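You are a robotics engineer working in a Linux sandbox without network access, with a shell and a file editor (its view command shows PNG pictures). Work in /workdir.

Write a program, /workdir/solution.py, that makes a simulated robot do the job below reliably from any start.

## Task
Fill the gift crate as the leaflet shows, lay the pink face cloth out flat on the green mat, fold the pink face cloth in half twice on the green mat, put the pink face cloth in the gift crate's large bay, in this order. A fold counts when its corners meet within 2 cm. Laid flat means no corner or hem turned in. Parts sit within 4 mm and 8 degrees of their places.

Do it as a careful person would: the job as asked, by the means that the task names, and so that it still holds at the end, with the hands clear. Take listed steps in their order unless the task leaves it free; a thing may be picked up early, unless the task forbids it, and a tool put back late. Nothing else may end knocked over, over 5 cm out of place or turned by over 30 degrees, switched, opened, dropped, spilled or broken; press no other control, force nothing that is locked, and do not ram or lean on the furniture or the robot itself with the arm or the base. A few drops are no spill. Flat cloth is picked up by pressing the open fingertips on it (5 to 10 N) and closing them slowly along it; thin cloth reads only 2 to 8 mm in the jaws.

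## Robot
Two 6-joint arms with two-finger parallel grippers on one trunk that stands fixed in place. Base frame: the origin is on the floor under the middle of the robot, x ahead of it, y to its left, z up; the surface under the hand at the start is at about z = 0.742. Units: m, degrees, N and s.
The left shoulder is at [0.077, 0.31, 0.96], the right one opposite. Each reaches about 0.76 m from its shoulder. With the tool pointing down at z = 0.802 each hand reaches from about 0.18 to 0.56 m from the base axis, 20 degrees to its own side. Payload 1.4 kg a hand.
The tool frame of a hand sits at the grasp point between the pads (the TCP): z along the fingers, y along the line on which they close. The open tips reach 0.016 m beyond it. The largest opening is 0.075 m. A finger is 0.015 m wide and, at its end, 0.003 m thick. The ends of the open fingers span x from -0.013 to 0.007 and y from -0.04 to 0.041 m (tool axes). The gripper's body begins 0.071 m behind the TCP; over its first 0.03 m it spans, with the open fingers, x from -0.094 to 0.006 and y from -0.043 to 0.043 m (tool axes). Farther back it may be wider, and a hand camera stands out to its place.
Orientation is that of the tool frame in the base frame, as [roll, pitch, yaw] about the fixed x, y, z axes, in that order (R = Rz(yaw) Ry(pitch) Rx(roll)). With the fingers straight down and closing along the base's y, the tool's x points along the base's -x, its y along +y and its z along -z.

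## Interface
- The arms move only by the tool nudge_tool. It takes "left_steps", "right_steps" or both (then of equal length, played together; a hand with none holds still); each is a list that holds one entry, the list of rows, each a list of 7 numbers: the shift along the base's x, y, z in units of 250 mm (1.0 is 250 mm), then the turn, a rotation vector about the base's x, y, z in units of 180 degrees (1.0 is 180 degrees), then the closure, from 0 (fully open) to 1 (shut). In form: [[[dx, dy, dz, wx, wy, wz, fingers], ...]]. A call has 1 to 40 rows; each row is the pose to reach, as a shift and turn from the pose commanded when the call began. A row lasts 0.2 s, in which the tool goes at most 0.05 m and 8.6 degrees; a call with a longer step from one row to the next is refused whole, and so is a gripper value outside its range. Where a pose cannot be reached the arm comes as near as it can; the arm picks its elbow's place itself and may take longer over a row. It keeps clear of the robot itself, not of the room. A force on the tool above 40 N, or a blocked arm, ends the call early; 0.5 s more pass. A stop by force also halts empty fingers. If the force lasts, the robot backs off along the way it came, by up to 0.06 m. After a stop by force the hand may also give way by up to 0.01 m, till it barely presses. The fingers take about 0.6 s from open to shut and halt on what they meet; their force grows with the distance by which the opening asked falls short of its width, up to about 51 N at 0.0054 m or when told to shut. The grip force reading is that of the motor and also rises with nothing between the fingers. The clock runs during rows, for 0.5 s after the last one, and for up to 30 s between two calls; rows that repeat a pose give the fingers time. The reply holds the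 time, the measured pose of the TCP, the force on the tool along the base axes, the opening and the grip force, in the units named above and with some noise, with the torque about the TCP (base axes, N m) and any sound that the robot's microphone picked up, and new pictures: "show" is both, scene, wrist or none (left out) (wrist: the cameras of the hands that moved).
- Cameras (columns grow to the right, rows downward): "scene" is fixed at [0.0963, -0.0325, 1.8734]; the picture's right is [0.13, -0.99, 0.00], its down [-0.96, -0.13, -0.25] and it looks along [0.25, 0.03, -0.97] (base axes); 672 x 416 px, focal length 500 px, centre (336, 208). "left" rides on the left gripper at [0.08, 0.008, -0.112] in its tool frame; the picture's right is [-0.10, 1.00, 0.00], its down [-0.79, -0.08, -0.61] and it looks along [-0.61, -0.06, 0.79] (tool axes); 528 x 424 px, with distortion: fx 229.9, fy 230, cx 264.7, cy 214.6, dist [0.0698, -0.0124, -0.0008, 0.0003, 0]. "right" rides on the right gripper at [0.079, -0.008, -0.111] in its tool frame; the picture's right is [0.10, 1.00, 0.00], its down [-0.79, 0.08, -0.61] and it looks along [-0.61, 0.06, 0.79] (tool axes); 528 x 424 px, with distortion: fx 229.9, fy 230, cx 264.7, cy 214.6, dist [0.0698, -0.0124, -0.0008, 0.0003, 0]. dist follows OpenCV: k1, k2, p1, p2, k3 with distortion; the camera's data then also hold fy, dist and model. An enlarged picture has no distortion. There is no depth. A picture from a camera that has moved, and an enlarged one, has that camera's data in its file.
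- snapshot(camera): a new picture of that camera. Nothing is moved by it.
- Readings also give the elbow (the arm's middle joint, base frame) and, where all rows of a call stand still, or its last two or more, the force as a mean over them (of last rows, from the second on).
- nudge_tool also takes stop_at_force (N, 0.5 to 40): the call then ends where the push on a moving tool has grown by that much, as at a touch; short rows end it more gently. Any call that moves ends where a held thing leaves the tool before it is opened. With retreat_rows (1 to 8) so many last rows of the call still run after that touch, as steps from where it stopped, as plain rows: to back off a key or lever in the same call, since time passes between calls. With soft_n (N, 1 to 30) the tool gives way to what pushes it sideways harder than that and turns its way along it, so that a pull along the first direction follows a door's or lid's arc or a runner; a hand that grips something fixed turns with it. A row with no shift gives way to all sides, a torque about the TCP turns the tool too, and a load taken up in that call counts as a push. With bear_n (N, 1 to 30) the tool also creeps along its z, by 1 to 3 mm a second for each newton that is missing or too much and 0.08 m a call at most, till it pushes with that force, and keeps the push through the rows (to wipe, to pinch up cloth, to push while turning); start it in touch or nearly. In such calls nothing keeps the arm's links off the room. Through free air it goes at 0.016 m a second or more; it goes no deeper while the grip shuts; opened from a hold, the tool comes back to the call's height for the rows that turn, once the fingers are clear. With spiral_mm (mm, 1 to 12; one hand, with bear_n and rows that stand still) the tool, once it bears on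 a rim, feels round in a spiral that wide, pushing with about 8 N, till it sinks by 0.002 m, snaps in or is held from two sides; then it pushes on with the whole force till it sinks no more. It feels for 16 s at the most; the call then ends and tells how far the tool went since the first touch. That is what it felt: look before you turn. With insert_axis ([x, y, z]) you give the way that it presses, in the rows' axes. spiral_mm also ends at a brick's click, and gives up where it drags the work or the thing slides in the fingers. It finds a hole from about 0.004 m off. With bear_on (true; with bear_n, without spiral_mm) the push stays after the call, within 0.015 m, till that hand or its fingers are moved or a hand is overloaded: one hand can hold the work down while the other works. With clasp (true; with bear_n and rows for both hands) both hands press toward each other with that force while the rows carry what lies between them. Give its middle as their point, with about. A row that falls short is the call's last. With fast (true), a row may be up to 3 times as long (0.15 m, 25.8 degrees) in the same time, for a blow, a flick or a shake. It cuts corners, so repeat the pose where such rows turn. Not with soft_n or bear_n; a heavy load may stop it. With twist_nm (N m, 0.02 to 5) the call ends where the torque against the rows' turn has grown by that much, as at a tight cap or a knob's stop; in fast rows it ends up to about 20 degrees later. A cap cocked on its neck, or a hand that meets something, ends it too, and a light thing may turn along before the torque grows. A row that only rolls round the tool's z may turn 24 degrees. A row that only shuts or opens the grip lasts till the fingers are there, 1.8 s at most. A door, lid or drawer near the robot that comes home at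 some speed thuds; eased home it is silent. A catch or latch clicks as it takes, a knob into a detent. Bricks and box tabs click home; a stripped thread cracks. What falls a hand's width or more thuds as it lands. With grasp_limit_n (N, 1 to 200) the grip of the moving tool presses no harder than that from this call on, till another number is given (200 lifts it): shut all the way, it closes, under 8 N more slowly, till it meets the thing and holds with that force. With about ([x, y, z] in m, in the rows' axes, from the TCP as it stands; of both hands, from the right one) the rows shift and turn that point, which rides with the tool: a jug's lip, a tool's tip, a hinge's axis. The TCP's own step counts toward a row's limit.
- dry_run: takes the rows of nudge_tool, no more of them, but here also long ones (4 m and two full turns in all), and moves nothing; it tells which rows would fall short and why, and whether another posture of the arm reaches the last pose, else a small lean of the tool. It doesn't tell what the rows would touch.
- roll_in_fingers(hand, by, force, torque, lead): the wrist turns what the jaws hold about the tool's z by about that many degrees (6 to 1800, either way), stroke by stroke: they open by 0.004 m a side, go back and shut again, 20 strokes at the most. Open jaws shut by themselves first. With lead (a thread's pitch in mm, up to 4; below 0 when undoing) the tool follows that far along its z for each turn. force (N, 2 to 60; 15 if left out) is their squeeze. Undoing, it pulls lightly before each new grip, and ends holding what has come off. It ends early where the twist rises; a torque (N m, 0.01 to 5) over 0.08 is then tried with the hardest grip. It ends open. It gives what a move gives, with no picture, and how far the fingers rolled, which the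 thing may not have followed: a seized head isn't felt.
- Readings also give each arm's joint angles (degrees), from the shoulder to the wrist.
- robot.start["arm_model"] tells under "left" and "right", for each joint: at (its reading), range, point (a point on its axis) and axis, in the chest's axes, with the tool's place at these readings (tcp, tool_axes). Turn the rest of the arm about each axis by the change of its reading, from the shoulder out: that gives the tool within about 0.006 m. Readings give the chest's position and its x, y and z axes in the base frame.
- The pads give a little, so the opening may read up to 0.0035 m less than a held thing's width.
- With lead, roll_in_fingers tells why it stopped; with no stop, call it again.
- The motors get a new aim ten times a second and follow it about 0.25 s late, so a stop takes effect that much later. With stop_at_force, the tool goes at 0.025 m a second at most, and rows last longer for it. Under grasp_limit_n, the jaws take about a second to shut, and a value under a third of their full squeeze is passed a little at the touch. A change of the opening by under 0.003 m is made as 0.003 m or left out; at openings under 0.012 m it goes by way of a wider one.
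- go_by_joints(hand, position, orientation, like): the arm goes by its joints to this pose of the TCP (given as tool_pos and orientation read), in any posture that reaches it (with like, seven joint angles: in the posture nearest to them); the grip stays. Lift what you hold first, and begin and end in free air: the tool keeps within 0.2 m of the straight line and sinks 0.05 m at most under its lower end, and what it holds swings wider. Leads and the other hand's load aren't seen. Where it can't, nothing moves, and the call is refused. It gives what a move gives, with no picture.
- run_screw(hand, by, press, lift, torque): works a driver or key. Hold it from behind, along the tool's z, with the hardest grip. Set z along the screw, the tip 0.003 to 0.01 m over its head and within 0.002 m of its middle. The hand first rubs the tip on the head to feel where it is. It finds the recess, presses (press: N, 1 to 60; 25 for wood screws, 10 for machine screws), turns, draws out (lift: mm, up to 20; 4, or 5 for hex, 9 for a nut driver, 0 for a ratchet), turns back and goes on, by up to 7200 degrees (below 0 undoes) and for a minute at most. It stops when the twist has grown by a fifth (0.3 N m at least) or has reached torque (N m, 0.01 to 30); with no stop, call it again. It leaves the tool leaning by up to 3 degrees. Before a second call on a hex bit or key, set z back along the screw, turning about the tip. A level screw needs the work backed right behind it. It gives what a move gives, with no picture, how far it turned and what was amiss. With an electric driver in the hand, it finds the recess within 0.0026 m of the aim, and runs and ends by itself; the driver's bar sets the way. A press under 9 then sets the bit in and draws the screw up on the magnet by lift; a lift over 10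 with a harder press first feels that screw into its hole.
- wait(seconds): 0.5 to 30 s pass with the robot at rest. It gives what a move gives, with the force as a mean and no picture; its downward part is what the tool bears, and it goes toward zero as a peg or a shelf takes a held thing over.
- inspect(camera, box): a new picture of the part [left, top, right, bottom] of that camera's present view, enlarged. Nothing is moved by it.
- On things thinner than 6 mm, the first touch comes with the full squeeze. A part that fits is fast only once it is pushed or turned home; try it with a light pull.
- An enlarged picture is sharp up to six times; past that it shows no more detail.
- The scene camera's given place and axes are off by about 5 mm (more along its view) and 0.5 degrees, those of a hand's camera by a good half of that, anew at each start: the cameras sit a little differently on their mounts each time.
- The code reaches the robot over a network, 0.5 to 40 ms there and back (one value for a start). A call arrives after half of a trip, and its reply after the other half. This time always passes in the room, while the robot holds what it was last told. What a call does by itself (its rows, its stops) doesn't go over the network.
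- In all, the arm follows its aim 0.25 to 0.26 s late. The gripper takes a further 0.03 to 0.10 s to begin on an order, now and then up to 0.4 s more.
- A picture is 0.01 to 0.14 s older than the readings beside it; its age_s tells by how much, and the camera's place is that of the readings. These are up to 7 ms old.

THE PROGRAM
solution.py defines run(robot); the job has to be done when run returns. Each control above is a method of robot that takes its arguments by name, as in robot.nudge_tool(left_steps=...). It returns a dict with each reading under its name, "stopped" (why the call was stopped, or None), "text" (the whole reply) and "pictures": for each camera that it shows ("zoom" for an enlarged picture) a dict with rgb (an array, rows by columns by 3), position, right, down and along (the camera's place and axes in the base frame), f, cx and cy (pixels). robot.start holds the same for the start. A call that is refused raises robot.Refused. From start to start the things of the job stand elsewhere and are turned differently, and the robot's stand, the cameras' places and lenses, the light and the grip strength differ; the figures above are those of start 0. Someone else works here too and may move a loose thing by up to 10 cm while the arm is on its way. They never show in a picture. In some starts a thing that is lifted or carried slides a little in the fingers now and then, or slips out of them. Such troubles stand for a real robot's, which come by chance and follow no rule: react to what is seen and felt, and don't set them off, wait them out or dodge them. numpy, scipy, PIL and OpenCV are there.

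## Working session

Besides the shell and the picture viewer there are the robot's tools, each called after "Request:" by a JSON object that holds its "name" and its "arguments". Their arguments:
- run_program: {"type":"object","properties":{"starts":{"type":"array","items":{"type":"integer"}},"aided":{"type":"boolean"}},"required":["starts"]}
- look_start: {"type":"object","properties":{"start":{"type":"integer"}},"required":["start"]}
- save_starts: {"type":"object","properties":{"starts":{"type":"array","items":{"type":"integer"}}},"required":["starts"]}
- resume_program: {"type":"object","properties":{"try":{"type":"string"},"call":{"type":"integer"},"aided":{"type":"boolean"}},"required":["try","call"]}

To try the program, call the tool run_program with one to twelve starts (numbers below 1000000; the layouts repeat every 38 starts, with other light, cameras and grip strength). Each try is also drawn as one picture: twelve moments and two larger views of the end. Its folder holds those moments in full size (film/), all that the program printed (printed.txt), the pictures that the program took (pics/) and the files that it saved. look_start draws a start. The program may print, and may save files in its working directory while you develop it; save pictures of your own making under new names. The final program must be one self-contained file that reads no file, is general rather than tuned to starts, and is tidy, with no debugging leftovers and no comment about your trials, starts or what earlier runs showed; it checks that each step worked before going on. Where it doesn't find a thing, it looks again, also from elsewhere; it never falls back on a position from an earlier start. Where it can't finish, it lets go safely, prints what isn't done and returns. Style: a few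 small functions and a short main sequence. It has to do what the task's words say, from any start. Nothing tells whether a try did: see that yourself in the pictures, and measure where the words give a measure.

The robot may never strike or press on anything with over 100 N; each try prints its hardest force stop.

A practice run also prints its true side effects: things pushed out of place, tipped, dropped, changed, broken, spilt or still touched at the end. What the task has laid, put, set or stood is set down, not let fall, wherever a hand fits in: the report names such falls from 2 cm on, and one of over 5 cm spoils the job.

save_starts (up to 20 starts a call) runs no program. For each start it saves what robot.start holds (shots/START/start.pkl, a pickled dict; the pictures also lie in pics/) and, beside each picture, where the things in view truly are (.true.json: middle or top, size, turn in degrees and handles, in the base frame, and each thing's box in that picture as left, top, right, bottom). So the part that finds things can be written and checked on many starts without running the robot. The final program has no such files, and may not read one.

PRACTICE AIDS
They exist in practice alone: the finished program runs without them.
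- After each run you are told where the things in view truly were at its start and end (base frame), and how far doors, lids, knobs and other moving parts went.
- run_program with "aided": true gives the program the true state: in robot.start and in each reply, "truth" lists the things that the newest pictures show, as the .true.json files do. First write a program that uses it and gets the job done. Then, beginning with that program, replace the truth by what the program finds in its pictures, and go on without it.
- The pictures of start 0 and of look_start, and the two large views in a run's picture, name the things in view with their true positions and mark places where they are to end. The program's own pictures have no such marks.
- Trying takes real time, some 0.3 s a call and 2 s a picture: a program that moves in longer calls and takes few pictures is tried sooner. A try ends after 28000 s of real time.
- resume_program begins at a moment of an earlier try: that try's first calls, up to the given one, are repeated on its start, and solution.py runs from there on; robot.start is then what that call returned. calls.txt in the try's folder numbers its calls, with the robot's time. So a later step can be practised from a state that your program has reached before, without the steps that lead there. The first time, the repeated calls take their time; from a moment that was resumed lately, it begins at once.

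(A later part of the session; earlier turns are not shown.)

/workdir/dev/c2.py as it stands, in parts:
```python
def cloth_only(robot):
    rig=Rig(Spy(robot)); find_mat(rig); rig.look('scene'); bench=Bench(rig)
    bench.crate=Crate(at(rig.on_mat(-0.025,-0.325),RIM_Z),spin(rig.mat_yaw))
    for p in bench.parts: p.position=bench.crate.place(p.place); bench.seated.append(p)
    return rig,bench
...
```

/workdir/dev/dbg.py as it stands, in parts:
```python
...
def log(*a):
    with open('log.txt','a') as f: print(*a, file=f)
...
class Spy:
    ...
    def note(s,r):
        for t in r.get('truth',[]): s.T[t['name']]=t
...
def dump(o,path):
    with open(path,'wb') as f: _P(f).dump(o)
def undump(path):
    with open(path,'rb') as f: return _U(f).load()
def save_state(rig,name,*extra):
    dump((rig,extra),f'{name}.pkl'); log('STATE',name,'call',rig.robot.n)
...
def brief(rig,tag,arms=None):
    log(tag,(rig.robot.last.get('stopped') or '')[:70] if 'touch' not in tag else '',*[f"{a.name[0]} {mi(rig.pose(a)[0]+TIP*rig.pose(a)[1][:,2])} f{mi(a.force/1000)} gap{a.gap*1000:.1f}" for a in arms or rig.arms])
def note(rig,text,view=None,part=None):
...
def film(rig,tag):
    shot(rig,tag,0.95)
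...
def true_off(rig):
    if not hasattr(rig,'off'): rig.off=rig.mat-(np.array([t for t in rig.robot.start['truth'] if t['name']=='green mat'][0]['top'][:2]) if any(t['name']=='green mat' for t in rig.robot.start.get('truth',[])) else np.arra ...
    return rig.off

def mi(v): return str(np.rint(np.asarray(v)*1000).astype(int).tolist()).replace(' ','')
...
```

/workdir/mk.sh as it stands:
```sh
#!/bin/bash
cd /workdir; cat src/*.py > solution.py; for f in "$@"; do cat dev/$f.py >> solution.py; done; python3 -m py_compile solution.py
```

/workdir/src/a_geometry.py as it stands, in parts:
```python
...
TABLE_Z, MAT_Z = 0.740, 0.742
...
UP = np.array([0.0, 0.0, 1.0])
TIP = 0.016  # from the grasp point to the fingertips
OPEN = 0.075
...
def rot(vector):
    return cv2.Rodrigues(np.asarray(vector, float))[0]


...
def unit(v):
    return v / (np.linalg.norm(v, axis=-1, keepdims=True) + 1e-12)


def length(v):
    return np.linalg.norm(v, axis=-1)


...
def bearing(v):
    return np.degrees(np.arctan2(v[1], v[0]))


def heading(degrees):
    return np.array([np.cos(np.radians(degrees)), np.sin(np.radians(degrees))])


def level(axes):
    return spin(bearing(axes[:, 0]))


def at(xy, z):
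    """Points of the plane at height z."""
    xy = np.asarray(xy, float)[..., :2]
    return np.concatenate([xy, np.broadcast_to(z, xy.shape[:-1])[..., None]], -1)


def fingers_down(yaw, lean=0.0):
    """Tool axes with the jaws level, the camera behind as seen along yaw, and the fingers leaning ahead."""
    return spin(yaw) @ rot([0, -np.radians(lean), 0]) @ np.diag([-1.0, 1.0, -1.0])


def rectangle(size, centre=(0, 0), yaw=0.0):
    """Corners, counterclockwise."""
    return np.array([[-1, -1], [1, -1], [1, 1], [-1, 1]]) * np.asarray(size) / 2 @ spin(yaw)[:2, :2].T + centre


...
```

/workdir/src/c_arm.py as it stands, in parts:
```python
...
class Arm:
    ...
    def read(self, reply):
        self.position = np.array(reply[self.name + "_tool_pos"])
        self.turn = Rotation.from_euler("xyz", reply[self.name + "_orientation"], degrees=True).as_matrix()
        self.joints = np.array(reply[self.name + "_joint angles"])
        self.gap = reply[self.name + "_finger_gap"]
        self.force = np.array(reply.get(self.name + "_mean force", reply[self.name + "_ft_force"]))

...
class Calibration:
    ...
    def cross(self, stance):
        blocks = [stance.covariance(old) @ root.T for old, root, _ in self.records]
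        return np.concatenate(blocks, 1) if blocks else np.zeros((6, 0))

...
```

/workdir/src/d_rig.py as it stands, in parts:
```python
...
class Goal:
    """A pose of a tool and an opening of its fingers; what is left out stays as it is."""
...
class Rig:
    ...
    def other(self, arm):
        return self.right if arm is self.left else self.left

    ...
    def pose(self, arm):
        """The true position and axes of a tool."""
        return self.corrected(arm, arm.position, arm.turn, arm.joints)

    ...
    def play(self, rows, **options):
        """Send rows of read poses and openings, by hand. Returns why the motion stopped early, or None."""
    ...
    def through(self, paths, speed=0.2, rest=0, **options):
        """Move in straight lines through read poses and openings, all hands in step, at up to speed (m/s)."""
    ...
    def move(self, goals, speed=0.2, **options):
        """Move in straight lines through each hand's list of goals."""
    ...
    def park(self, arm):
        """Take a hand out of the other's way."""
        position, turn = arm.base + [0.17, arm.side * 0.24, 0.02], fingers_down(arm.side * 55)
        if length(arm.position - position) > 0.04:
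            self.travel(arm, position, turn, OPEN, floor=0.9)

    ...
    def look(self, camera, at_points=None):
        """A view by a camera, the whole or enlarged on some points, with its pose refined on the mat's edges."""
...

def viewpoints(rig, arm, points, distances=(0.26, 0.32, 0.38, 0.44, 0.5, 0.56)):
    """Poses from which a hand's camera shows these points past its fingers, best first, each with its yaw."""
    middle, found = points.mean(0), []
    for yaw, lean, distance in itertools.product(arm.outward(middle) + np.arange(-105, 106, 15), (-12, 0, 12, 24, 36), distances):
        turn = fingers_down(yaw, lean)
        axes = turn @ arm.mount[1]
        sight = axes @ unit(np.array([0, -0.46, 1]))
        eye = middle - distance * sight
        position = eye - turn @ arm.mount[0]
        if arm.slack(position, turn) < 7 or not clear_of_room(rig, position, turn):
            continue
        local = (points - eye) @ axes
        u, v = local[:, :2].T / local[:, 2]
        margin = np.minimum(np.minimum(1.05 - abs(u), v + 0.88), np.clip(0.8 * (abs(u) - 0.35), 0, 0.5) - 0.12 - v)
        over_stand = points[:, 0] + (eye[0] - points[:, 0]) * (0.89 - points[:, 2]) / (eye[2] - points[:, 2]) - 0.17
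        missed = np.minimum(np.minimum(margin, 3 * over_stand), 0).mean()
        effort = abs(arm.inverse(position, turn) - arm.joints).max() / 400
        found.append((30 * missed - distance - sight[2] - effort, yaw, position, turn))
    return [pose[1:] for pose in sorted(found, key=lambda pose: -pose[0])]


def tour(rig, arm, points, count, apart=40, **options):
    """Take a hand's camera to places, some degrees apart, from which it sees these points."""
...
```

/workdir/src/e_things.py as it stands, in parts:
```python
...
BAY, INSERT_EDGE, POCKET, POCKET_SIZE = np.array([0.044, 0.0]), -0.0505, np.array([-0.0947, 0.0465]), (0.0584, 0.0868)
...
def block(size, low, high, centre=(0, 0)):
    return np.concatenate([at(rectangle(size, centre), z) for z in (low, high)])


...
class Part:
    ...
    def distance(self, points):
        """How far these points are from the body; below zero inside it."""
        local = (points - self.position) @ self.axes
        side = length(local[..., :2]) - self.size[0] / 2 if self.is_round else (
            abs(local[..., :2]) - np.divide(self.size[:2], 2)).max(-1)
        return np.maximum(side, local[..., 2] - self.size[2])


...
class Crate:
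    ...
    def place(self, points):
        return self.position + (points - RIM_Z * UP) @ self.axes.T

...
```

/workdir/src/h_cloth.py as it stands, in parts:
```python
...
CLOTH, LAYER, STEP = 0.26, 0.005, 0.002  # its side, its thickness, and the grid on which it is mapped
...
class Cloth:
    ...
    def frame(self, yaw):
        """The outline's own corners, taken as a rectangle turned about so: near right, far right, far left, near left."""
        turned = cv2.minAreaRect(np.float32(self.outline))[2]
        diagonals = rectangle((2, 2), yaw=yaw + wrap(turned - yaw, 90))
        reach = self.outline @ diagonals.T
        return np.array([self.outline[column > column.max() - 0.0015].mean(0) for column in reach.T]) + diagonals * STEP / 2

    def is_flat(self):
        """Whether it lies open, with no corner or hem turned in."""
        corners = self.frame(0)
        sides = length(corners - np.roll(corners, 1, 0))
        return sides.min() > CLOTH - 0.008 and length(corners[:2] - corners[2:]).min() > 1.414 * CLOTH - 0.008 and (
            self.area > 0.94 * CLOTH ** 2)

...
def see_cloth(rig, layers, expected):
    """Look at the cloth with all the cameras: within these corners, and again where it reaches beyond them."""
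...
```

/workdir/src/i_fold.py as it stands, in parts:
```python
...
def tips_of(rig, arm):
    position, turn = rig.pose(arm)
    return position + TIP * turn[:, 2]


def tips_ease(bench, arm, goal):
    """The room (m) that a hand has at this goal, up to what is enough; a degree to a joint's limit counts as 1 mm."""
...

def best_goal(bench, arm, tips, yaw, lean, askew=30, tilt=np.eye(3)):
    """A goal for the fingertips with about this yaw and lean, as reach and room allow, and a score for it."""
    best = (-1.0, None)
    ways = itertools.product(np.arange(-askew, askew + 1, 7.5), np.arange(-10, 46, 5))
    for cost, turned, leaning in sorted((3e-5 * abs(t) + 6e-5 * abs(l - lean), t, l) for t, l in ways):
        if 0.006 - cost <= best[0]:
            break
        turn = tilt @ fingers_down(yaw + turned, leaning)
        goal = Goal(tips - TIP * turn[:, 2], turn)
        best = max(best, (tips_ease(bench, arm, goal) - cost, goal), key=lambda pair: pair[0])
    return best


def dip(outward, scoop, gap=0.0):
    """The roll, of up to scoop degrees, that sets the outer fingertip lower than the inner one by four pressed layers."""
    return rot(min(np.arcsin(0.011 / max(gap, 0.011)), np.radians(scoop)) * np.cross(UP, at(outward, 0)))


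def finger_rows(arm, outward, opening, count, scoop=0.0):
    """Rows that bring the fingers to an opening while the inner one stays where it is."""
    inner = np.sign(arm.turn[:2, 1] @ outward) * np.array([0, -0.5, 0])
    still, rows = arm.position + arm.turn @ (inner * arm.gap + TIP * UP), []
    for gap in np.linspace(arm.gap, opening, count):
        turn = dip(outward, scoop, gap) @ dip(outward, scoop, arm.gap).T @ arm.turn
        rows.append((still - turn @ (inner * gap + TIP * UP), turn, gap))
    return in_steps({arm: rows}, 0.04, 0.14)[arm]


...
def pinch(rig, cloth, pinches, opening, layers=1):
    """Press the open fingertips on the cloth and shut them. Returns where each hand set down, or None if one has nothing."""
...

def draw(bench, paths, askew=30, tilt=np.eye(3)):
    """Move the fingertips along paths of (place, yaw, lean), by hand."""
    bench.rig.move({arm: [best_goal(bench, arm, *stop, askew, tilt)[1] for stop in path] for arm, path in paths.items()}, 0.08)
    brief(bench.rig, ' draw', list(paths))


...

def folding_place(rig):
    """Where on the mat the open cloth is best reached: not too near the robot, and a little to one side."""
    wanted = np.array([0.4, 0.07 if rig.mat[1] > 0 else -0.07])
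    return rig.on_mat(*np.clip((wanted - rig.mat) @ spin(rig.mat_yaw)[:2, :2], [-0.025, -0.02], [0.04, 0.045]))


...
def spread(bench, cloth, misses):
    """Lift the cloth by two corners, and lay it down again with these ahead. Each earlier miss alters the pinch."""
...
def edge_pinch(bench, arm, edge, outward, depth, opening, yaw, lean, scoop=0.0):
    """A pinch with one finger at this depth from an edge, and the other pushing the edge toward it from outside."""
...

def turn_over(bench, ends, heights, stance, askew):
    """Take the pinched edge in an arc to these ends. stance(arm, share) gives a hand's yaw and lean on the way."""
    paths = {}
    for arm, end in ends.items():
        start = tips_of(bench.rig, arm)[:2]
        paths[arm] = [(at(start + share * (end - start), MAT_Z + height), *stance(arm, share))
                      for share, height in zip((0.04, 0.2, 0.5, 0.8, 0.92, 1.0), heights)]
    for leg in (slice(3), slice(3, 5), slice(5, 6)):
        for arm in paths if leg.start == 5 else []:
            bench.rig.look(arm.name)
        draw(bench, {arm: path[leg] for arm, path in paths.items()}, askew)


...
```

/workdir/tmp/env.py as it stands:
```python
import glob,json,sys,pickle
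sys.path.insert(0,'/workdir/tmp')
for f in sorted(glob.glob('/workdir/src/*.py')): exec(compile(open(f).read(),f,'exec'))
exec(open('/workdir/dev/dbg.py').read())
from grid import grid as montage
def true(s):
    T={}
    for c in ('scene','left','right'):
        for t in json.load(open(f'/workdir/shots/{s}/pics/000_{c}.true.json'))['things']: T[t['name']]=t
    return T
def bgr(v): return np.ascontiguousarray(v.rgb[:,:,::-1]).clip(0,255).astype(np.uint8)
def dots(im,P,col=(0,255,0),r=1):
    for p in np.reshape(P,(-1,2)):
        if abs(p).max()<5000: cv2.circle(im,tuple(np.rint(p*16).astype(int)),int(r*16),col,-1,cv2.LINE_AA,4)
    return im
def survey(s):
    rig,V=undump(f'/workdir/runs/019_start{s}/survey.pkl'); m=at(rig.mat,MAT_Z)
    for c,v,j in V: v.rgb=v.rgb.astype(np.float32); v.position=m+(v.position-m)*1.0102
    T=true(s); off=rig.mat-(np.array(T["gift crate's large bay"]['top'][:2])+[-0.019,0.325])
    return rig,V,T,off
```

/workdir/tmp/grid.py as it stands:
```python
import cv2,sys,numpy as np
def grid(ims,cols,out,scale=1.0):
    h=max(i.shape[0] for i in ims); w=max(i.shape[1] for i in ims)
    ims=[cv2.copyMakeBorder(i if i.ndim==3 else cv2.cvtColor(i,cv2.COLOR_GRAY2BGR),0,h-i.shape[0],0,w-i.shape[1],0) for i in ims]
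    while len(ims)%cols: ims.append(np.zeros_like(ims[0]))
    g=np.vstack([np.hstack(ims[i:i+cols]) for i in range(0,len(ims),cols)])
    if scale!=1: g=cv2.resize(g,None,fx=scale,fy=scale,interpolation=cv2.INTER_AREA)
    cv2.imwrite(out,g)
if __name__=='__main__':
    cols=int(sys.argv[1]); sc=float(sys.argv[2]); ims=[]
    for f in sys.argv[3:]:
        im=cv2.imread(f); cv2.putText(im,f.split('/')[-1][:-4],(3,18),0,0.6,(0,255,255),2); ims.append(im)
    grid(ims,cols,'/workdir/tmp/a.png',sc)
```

```bash
cd /workdir && cp src/i_fold.py tmp/i_fold_031.py && python3 - <<'E'
p='src/i_fold.py'; s=open(p).read()
a=s.index('def best_goal'); b=s.index('def dip(')
s=s[:a]+'''def best_goal(bench, arm, tips, yaw, lean, askew=30, roll=np.zeros(3)):
    """A goal for the fingertips with about this yaw, lean and roll, as reach and room allow, and a score for it."""
    best = (-1.0, None)
    ways = itertools.product(np.arange(-askew, askew + 1, 7.5), np.arange(-10, 46, 5), np.linspace(1, 0, 1 + int(10 * length(roll))))
    for cost, turned, leaning, part in sorted((3e-5 * abs(t) + 6e-5 * abs(l - lean) + 0.003 * (1 - p), t, l, p) for t, l, p in ways):
        if 0.006 - cost <= best[0]:
            break
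        turn = rot(part * roll) @ fingers_down(yaw + turned, leaning)
        goal = Goal(tips - TIP * turn[:, 2], turn)
        best = max(best, (tips_ease(bench, arm, goal) - cost, goal), key=lambda pair: pair[0])
    return best


def roll_of(turn):
    """By how many degrees the jaws are out of level."""
    return np.degrees(np.arcsin(abs(turn[2, 1])))


'''+s[b:]
s=s.replace('''    return rot(min(np.arcsin(0.011 / max(gap, 0.011)), np.radians(scoop)) * np.cross(UP, at(outward, 0)))''','''    return min(np.arcsin(0.011 / max(gap, 0.011)), np.radians(scoop)) * np.cross(UP, at(outward, 0))''')
s=s.replace('turn = dip(outward, scoop, gap) @ dip(outward, scoop, arm.gap).T @ arm.turn','turn = rot(dip(outward, scoop, gap) - dip(outward, scoop, arm.gap)) @ arm.turn')
a=s.index('def draw('); b=s.index('def folding_place')
s=s[:a]+'''def draw(bench, paths):
    """Move the fingertips along paths of stops as best_goal takes them, by hand."""
    bench.rig.move({arm: [best_goal(bench, arm, *stop)[1] for stop in path] for arm, path in paths.items()}, 0.08)
    brief(bench.rig, ' draw', list(paths))


def release(rig, arms, opening=OPEN, ahead=np.zeros(2), brush=0.0):
    """Open the fingers so that only the one ahead moves, brush on that way over the cloth, and lift them."""
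    note(rig, f'roll {[round(roll_of(rig.pose(arm)[1])) for arm in arms]}')
    rig.play({arm: finger_rows(arm, ahead, opening, 10, roll_of(rig.pose(arm)[1])) for arm in arms})
    film(rig, 'open')
    rig.through({arm: [(arm.position + at(brush * ahead, rise), arm.turn, opening) for rise in (0.006, 0.08)] for arm in arms}, 0.08)


'''+s[b:]
a=s.index('def turn_over(')
s=s[:a]+'''def turn_over(bench, cloth, pinches, opening, layers, start, end, watched, allowance):
    """Pinch an edge and lay it over so that the point start comes onto end. Each hand watches a corner that stays."""
    rig, back = bench.rig, unit(start - end)
    places = pinch(rig, cloth, pinches, opening, layers)
    if not places:
        return False
    firsts, lasts = {arm: tips_of(rig, arm)[:2] for arm in pinches}, {}
    for arm, one in pinches.items():
        held = places[arm] - opening / 2 * one.outward - start
        lasts[arm] = end + held + (allowance - 2 * held @ back) * back
    low = 0.012 + 0.01 * layers
    for leg in ([(0.04, 0.03, 0), (0.2, 0.07, 0), (0.5, 0.09, 0), (0.72, 0.068, 15)], [(0.9, low + 0.012, 35), (1.0, low, 40)]):
        draw(bench, {arm: [(at(firsts[arm] + share * (lasts[arm] - firsts[arm]), MAT_Z + height),
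                            bearing(np.cross(at(back, 0), UP) * np.sign(np.cross(at(back, 0), UP) @ -one.goal.turn[:, 0])), 15,
                            15 * (layers == 1), dip(-back, roll)) for share, height, roll in leg] for arm, one in pinches.items()})
        for arm in pinches if leg[0][0] < 0.5 else []:
            lasts[arm] += corner_shift(rig, arm, watched[arm])
    film(rig, f'fold{layers}')
    release(rig, pinches, 0.05, -back, 0.03)
    return True


def fold_toward_robot(bench, cloth):
    """Fold the open cloth's far corners onto its near ones, with both hands."""
    rig, corners = bench.rig, cloth.frame(bench.rig.mat_yaw)
    far, near = corners[[1, 2]].mean(0), corners[[0, 3]].mean(0)
    yaw = bearing(far - near)
    pinches = {arm: edge_pinch(bench, arm, corner + 0.014 * heading(yaw - 90 * arm.side), heading(yaw + 15 * arm.side),
                               0.032, 0.04, yaw - 75 * arm.side, 20) for arm, corner in zip(rig.arms, corners[[2, 1]])}
    return turn_over(bench, cloth, pinches, 0.04, 1, far, near + 0.007 * heading(yaw - 90), dict(zip(rig.arms, corners[[3, 0]])), 0.004)


def fold_to_the_right(bench, cloth, left, right):
    """Fold the halved cloth's left pair of corners onto its right one, with the hand that reaches both better."""
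    outward = unit(left[0] - right[0])
    yaw = bearing(outward) - 90
    edge = left[0] + 0.045 * heading(yaw)
    arm = min(bench.rig.arms, key=lambda arm: max(arm.distance(edge), arm.distance(edge - 0.22 * outward)))
    one = edge_pinch(bench, arm, edge, outward, 0.039, 0.046, yaw, 10, 4)
    return turn_over(bench, cloth, {arm: one}, 0.046, 2, left.mean(0), right.mean(0), {arm: right[0]}, 0.007)


def put_in_bay(bench, cloth):
    """Take the folded cloth by its open edge, and lay it in the crate's large bay."""
    rig, arm, crate, corners = bench.rig, bench.rig.right, bench.crate, cloth.frame(bench.rig.mat_yaw)
    left, right = corners[2:].mean(0), corners[:2].mean(0)
    outward, ahead = unit(right - left), -crate.axes[:2, 1]
    yaw, last_yaw = bearing(outward) + 90, bearing(ahead) + 90
    way = [crate.place(at(BAY + [0, y], z)) for y, z in [(0.03, 0.89), (0.03, 0.84), (0.018, 0.8), (-0.003, 0.772), (-0.012, 0.759)]]
    scoop = min(roll_of(best_goal(bench, arm, tips, turned, 5, 0, dip(side, 30))[1].turn)
                for tips, turned, side in ((at(right - 0.045 * outward, MAT_Z + 0.011), yaw, outward), (way[-1], last_yaw, ahead)))
    note(rig, f'scoop {scoop}')
    if not pinch(rig, cloth, {arm: edge_pinch(bench, arm, right, outward, 0.05, 0.06, yaw, 5, scoop)}, 0.06, 4):
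        return False
    start = tips_of(rig, arm)
    lift = [start + 0.04 * UP, start + at(-0.04 * outward, 0.12), at([way[0][0], start[1]], 0.89)]
    draw(bench, {arm: [(tips, yaw, 5, 0, dip(outward, scoop)) for tips in lift]})
    film(rig, 'hang')
    for leg in (way[:2], way[2:]):
        rig.look(arm.name)
        draw(bench, {arm: [(tips, last_yaw, 5, 0, dip(ahead, scoop)) for tips in leg]})
    film(rig, 'bay')
    release(rig, [arm], 0.055, ahead)
    return True
'''
open(p,'w').write(s)
p='src/d_rig.py'; s=open(p).read()
s=s.replace('def viewpoints(rig, arm, points, distances=(0.26, 0.32, 0.38, 0.44, 0.5, 0.56)):','def viewpoints(rig, arm, points, distances=(0.26, 0.32, 0.38, 0.44, 0.5, 0.56), along=-UP):')
s=s.replace('30 * missed - distance - sight[2] - effort','30 * missed - distance + sight @ along - effort')
open(p,'w').write(s)
E
cat > dev/c3.py <<'E'
def true_c(rig): return np.array(rig.robot.T['pink face cloth']['own_corners'])+np.r_[true_off(rig),0]
def pair_at(rig,place):
    c=true_c(rig); c=c[np.argsort(length(c[:,:2]-place))[:2]]
    if length(c[0,:2]-c[1,:2])>0.05: return c[:1,:2]
    return c[np.argsort(c[:,2])][:,:2]
def keep(rig,tag,views):
    dump((rig.mat,true_off(rig),[replace(v,rgb=v.rgb.astype(np.uint8)) for v in views],true_c(rig)),f'k{rig.robot.n:03d}_{tag}.pkl')
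def corner_shift(rig,arm,place):
    v=rig.look(arm.name); keep(rig,'servo',[v]); d=pair_at(rig,place)[0]-place; log(' slid',arm.name[0],mi(d)); return d
def closeups(rig,tag,place,inward,arm=None):
    arm=arm or min(rig.arms,key=lambda a:a.distance(place)); rig.park(rig.other(arm)); P=block((0.11,0.11),MAT_Z,0.77,place+0.015*inward); V=[]
    for along in (-3*UP,3*unit(at(0.8*inward,-1))):
        for _ in tour(rig,arm,P,1,distances=(0.22,0.26,0.3),along=along): V+=[rig.look(arm.name),rig.look(arm.name,P)]
    keep(rig,tag,V)
def run(robot):
    rig,bench=cloth_only(robot); where=rectangle((0.25,0.3),rig.mat); misses=0
    for i in range(4):
        cloth=see_cloth(rig,1,where)
        if cloth.is_flat(): break
        if i==3: return
        if spread(bench,cloth,misses): misses=0; where=rectangle((CLOTH+0.02,CLOTH+0.02),folding_place(rig))
        else: misses+=1
    save_state(rig,'flat',bench,cloth); q=cloth.frame(0)
    if not fold_toward_robot(bench,cloth): return
    cloth=see_cloth(rig,2,np.array([q[0],(q[0]+q[1])/2,(q[2]+q[3])/2,q[3]])); q=cloth.frame(0)
    closeups(rig,'halfR',q[0],heading(45)); closeups(rig,'halfL',q[3],heading(-45)); save_state(rig,'fold1',bench,cloth)
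    if not fold_to_the_right(bench,cloth,pair_at(rig,q[3]),pair_at(rig,q[0])): return
    cloth=see_cloth(rig,4,np.array([q[0],q[1],(q[1]+q[2])/2,(q[0]+q[3])/2])); closeups(rig,'quarter',cloth.frame(0)[0],heading(45)); save_state(rig,'fold2',bench,cloth)
    if put_in_bay(bench,cloth):
        cloth=see_cloth(rig,4,rectangle((0.14,0.14),bench.crate.place(at(BAY,0))[:2])); closeups(rig,'bay',cloth.frame(0)[0],heading(45),rig.right); save_state(rig,'bay',bench,cloth)
E
cat > tmp/x8.py <<'E'
exec(open('/workdir/tmp/env.py').read())
import time
for s in (1,23,33,8):
    rig,(bench,cloth)=undump(f'runs/031_start{s}/flat.pkl'); q=cloth.frame(0); t=time.time()
    for arm,c,yaw in ((rig.left,q[3]+[0.035,-0.02],-90),(rig.right,q[0]+[0.035,0.02],90)):
        sc,g=best_goal(bench,arm,at(c,0.764),yaw,15,15,dip(np.array([-1.,0]),40)); print(s,arm.name,c.round(3),round(sc,4),round(roll_of(g.turn)),end=' | ')
    for arm in rig.arms:
        sc,g=best_goal(bench,arm,at(q[0]+[0.045,0.04],0.774),0,15,0,dip(np.array([0,-1.]),40)); print(round(sc,4),round(roll_of(g.turn)),end=' | ')
    print(round(time.time()-t,1))
E
python3 tmp/x8.py; ./mk.sh dbg c3
```

```text
1 left [0.291 0.238] 0.005 27 | 1 right [0.299 0.012] 0.006 40 | 0.0052 33 | 0.0057 40 | 0.1
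23 left [0.273 0.04 ] 0.0055 33 | 23 right [ 0.268 -0.187] 0.005 27 | 0.003 0 | 0.0054 40 | 0.1
33 left [ 0.297 -0.092] 0.006 40 | 33 right [ 0.304 -0.319] 0.0052 33 | -0.0263 0 | 0.0057 40 | 0.1
8 left [0.386 0.082] 0.006 40 | 8 right [ 0.372 -0.144] 0.006 40 | 0.0032 7 | 0.006 40 | 0.0
```

```bash
cd /workdir; ls; wc -l src/*.py dev/*.py; cat mk.sh; cat src/i_fold.py
```

```text
__pycache__
dev
mk.sh
pics
runs
shots
solution.py
src
start0
tmp
    95 src/a_geometry.py
   223 src/b_view.py
   169 src/c_arm.py
   332 src/d_rig.py
   208 src/e_things.py
    89 src/f_bench.py
   336 src/g_parts.py
    92 src/h_cloth.py
   226 src/i_fold.py
    60 dev/base.py
    10 dev/c1.py
    19 dev/c2.py
    30 dev/c3.py
    45 dev/cl.py
    83 dev/dbg.py
    19 dev/e1.py
     3 dev/e10.py
    16 dev/e11.py
    12 dev/e12.py
    29 dev/e13.py
    16 dev/e14.py
    20 dev/e2.py
    13 dev/e3.py
    12 dev/e4.py
    10 dev/e5.py
    15 dev/e6.py
    21 dev/e7.py
    17 dev/e8.py
    17 dev/e9.py
    37 dev/kin.py
    23 dev/lab.py
     5 dev/p1.py
    10 dev/x1.py
    15 dev/x2.py
    15 dev/x3.py
    22 dev/x6.py
  2364 total
#!/bin/bash
cd /workdir; cat src/*.py > solution.py; for f in "$@"; do cat dev/$f.py >> solution.py; done; python3 -m py_compile solution.py


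# ---------------------------------------------------------------- handling the cloth

@dataclass
class Pinch:
    """Where a hand sets its open fingers down. Given an outward way, only the finger on that side moves, and the
    hand rolls by up to scoop degrees to keep it on the mat."""
    goal: Goal
    outward: np.ndarray = field(default_factory=lambda: np.zeros(2))
    scoop: float = 0.0


def tips_of(rig, arm):
    position, turn = rig.pose(arm)
    return position + TIP * turn[:, 2]


def tips_ease(bench, arm, goal):
    """The room (m) that a hand has at this goal, up to what is enough; a degree to a joint's limit counts as 1 mm."""
    rig = bench.rig
    if arm.slack(goal.position, goal.turn) < -12:
        return 0.001 * arm.slack(goal.position, goal.turn)
    read = rig.reading(arm, goal.position, goal.turn)
    points, radii = hand_points(goal.position, goal.turn, 0.05)
    off_crate = (abs((points - bench.crate.position) @ bench.crate.axes)[:, :2] - CRATE_SIZE / 2).max(1)
    free = np.maximum(points[:, 2] - 0.812, 0.045 - np.minimum(rig.off_mat(points), off_crate))
    walls = np.maximum(abs(off_crate + CRATE_WALL / 2) - CRATE_WALL / 2, points[:, 2] - RIM_Z)
    room = np.min([free, walls, rig.off_leaflets(points) + 0.008] + [part.distance(points) for part in bench.seated], 0) - radii
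    return min(room.min(), off_stand(*read, 0.05), 0.001 * arm.slack(*read), 0.006)


def best_goal(bench, arm, tips, yaw, lean, askew=30, roll=np.zeros(3)):
    """A goal for the fingertips with about this yaw, lean and roll, as reach and room allow, and a score for it."""
    best = (-1.0, None)
    ways = itertools.product(np.arange(-askew, askew + 1, 7.5), np.arange(-10, 46, 5), np.linspace(1, 0, 1 + int(10 * length(roll))))
    for cost, turned, leaning, part in sorted((3e-5 * abs(t) + 6e-5 * abs(l - lean) + 0.003 * (1 - p), t, l, p) for t, l, p in ways):
        if 0.006 - cost <= best[0]:
            break
        turn = rot(part * roll) @ fingers_down(yaw + turned, leaning)
        goal = Goal(tips - TIP * turn[:, 2], turn)
        best = max(best, (tips_ease(bench, arm, goal) - cost, goal), key=lambda pair: pair[0])
    return best


def roll_of(turn):
    """By how many degrees the jaws are out of level."""
    return np.degrees(np.arcsin(abs(turn[2, 1])))


def dip(outward, scoop, gap=0.0):
    """The roll, of up to scoop degrees, that sets the outer fingertip lower than the inner one by four pressed layers."""
    return min(np.arcsin(0.011 / max(gap, 0.011)), np.radians(scoop)) * np.cross(UP, at(outward, 0))


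def finger_rows(arm, outward, opening, count, scoop=0.0):
    """Rows that bring the fingers to an opening while the inner one stays where it is."""
    inner = np.sign(arm.turn[:2, 1] @ outward) * np.array([0, -0.5, 0])
    still, rows = arm.position + arm.turn @ (inner * arm.gap + TIP * UP), []
    for gap in np.linspace(arm.gap, opening, count):
        turn = rot(dip(outward, scoop, gap) - dip(outward, scoop, arm.gap)) @ arm.turn
        rows.append((still - turn @ (inner * gap + TIP * UP), turn, gap))
    return in_steps({arm: rows}, 0.04, 0.14)[arm]


def holds_cloth(arm):
    return arm.opening == 0 and arm.gap > 0.0015


def pinch(rig, cloth, pinches, opening, layers=1):
    """Press the open fingertips on the cloth and shut them. Returns where each hand set down, or None if one has nothing."""
    for arm in rig.arms:
        if arm not in pinches:
            rig.park(arm)
    goals = {arm: one.goal for arm, one in pinches.items()}
    for arm, goal in goals.items():
        rig.travel(arm, goal.position + 0.065 * UP, goal.turn, opening, floor=0.8)
    if cloth.has_moved(rig, [rig.look(arm.name) for arm in goals] + [rig.look("scene", at(cloth.outline, MAT_Z))]):
        note(rig, 'cloth has moved')
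        return None
    rig.settle({arm: Goal(goal.position + (0.013 + LAYER * layers) * UP, goal.turn) for arm, goal in goals.items()}, 0.002,
               stop_at_force=15)
    for arm in goals:
        for force in (4, 7):
            if tips_of(rig, arm)[2] > MAT_Z + 0.006 + LAYER * layers:
                rig.shift(arm, (MAT_Z - 0.015 - tips_of(rig, arm)[2]) * UP, stop_at_force=force)
    brief(rig, ' touch', list(goals))
    places = {arm: tips_of(rig, arm)[:2] for arm in goals}
    for _ in range(3):
        rows = {arm: finger_rows(arm, one.outward, 0, 11, one.scoop) for arm, one in pinches.items()}
        if not rig.play({arm: path[:1] * 2 + path for arm, path in rows.items()}, bear_n=7, insert_axis=[0, 0, -1]):
            break
    brief(rig, ' shut', list(goals))
    if all(holds_cloth(arm) and arm.gap < 0.008 + 0.003 * layers for arm in goals):
        return places
    release(rig, goals)
    return None


def draw(bench, paths):
    """Move the fingertips along paths of stops as best_goal takes them, by hand."""
    bench.rig.move({arm: [best_goal(bench, arm, *stop)[1] for stop in path] for arm, path in paths.items()}, 0.08)
    brief(bench.rig, ' draw', list(paths))


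def release(rig, arms, opening=OPEN, ahead=np.zeros(2), brush=0.0):
    """Open the fingers so that only the one ahead moves, brush on that way over the cloth, and lift them."""
    note(rig, f'roll {[round(roll_of(rig.pose(arm)[1])) for arm in arms]}')
    rig.play({arm: finger_rows(arm, ahead, opening, 10, roll_of(rig.pose(arm)[1])) for arm in arms})
    film(rig, 'open')
    rig.through({arm: [(arm.position + at(brush * ahead, rise), arm.turn, opening) for rise in (0.006, 0.08)] for arm in arms}, 0.08)


def folding_place(rig):
    """Where on the mat the open cloth is best reached: not too near the robot, and a little to one side."""
    wanted = np.array([0.4, 0.07 if rig.mat[1] > 0 else -0.07])
    return rig.on_mat(*np.clip((wanted - rig.mat) @ spin(rig.mat_yaw)[:2, :2], [-0.025, -0.02], [0.04, 0.045]))


def corner_grips(bench, cloth, inset):
    """Pinches of two corners that seem to share a side, the most promising first, each pair with the side it faces:
    1 away from the robot, -1 toward it."""
    found = []
    for left, right in itertools.permutations(cloth.bare_corners(), 2):
        across, yaw = length(left.place - right.place), wrap(bearing(left.place - right.place) - 90)
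        sides = (cloth.outline - left.place) @ heading(yaw)
        if 0.11 < across < CLOTH + 0.012 and abs(yaw) < 100:
            goals = [best_goal(bench, arm, at(corner.place + inset * corner.inward, MAT_Z + 0.003), yaw, 20, 45)
                     for arm, corner in zip(bench.rig.arms, (left, right))]
            score = 2 * (left.score + right.score) + 4 * across - 3 * min(sides.max(), -sides.min()) + 30 * min(s for s, _ in goals)
            facing = 1 if sides.mean() < 0 else -1
            found.append((score + 0.1 * facing, facing, {arm: Pinch(goal) for arm, (_, goal) in zip(bench.rig.arms, goals)}))
    note(bench.rig, 'grips ' + str([(round(float(s), 2), f) for s, f, _ in sorted(found, key=lambda pair: -pair[0])[:4]]))
    return [grip[1:] for grip in sorted(found, key=lambda grip: -grip[0])]


def spread(bench, cloth, misses):
    """Lift the cloth by two corners, and lay it down again with these ahead. Each earlier miss alters the pinch."""
    rig, size = bench.rig, (0.8, 1.0)[misses % 2]
    grips = corner_grips(bench, cloth, 0.032 * size)
    facing, pinches = grips[misses // 2 % len(grips)]
    if not pinch(rig, cloth, pinches, 0.05 * size):
        return False
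    apart = min(length(tips_of(rig, rig.left) - tips_of(rig, rig.right)) + 0.04, CLOTH - 0.065 * size)
    middle, axes = folding_place(rig), spin(rig.mat_yaw)[:2, :2]
    rig.through({arm: [(arm.position + 0.08 * UP, arm.turn, 0)] for arm in rig.arms}, 0.1)
    for stops in ([(0.02, 1.0), (-0.14, 1.01)], [(-0.09, 0.955), (-0.01, 0.87), (0.07, 0.785), (0.095, 0.768)]):
        draw(bench, {arm: [(at(middle + axes @ [facing * x, arm.side * apart / 2], z), rig.mat_yaw, 10 + 15 * facing)
                           for x, z in stops] for arm in rig.arms})
    release(rig, rig.arms)
    return True


def edge_pinch(bench, arm, edge, outward, depth, opening, yaw, lean, scoop=0.0):
    """A pinch with one finger at this depth from an edge, and the other pushing the edge toward it from outside."""
    tips = at(edge + (opening / 2 - depth) * outward, MAT_Z + 0.003)
    goal = best_goal(bench, arm, tips, yaw, lean, 15, dip(outward, scoop, opening))[1]
    across = unit(goal.turn[:2, 1]) * np.sign(goal.turn[:2, 1] @ outward)
    goal.position[:2] += opening / 2 * (across - outward)
    return Pinch(goal, across, scoop)


def turn_over(bench, cloth, pinches, opening, layers, start, end, watched, allowance):
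    """Pinch an edge and lay it over so that the point start comes onto end. Each hand watches a corner that stays."""
    rig, back = bench.rig, unit(start - end)
    places = pinch(rig, cloth, pinches, opening, layers)
    if not places:
        return False
    firsts, lasts = {arm: tips_of(rig, arm)[:2] for arm in pinches}, {}
    for arm, one in pinches.items():
        held = places[arm] - opening / 2 * one.outward - start
        lasts[arm] = end + held + (allowance - 2 * held @ back) * back
    low = 0.012 + 0.01 * layers
    for leg in ([(0.04, 0.03, 0), (0.2, 0.07, 0), (0.5, 0.09, 0), (0.72, 0.068, 15)], [(0.9, low + 0.012, 35), (1.0, low, 40)]):
        draw(bench, {arm: [(at(firsts[arm] + share * (lasts[arm] - firsts[arm]), MAT_Z + height),
                            bearing(np.cross(at(back, 0), UP) * np.sign(np.cross(at(back, 0), UP) @ -one.goal.turn[:, 0])), 15,
                            15 * (layers == 1), dip(-back, roll)) for share, height, roll in leg] for arm, one in pinches.items()})
        for arm in pinches if leg[0][0] < 0.5 else []:
            lasts[arm] += corner_shift(rig, arm, watched[arm])
    film(rig, f'fold{layers}')
    release(rig, pinches, 0.05, -back, 0.03)
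    return True


def fold_toward_robot(bench, cloth):
    """Fold the open cloth's far corners onto its near ones, with both hands."""
    rig, corners = bench.rig, cloth.frame(bench.rig.mat_yaw)
    far, near = corners[[1, 2]].mean(0), corners[[0, 3]].mean(0)
    yaw = bearing(far - near)
    pinches = {arm: edge_pinch(bench, arm, corner + 0.014 * heading(yaw - 90 * arm.side), heading(yaw + 15 * arm.side),
                               0.032, 0.04, yaw - 75 * arm.side, 20) for arm, corner in zip(rig.arms, corners[[2, 1]])}
    return turn_over(bench, cloth, pinches, 0.04, 1, far, near + 0.007 * heading(yaw - 90), dict(zip(rig.arms, corners[[3, 0]])), 0.004)


def fold_to_the_right(bench, cloth, left, right):
    """Fold the halved cloth's left pair of corners onto its right one, with the hand that reaches both better."""
    outward = unit(left[0] - right[0])
    yaw = bearing(outward) - 90
    edge = left[0] + 0.045 * heading(yaw)
    arm = min(bench.rig.arms, key=lambda arm: max(arm.distance(edge), arm.distance(edge - 0.22 * outward)))
    one = edge_pinch(bench, arm, edge, outward, 0.039, 0.046, yaw, 10, 4)
    return turn_over(bench, cloth, {arm: one}, 0.046, 2, left.mean(0), right.mean(0), {arm: right[0]}, 0.007)


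def put_in_bay(bench, cloth):
    """Take the folded cloth by its open edge, and lay it in the crate's large bay."""
    rig, arm, crate, corners = bench.rig, bench.rig.right, bench.crate, cloth.frame(bench.rig.mat_yaw)
    left, right = corners[2:].mean(0), corners[:2].mean(0)
    outward, ahead = unit(right - left), -crate.axes[:2, 1]
    yaw, last_yaw = bearing(outward) + 90, bearing(ahead) + 90
    way = [crate.place(at(BAY + [0, y], z)) for y, z in [(0.03, 0.89), (0.03, 0.84), (0.018, 0.8), (-0.003, 0.772), (-0.012, 0.759)]]
    scoop = min(roll_of(best_goal(bench, arm, tips, turned, 5, 0, dip(side, 30))[1].turn)
                for tips, turned, side in ((at(right - 0.045 * outward, MAT_Z + 0.011), yaw, outward), (way[-1], last_yaw, ahead)))
    note(rig, f'scoop {scoop}')
    if not pinch(rig, cloth, {arm: edge_pinch(bench, arm, right, outward, 0.05, 0.06, yaw, 5, scoop)}, 0.06, 4):
        return False
    start = tips_of(rig, arm)
    lift = [start + 0.04 * UP, start + at(-0.04 * outward, 0.12), at([way[0][0], start[1]], 0.89)]
    draw(bench, {arm: [(tips, yaw, 5, 0, dip(outward, scoop)) for tips in lift]})
    film(rig, 'hang')
    for leg in (way[:2], way[2:]):
        rig.look(arm.name)
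        draw(bench, {arm: [(tips, last_yaw, 5, 0, dip(ahead, scoop)) for tips in leg]})
    film(rig, 'bay')
    release(rig, [arm], 0.055, ahead)
    return True
```

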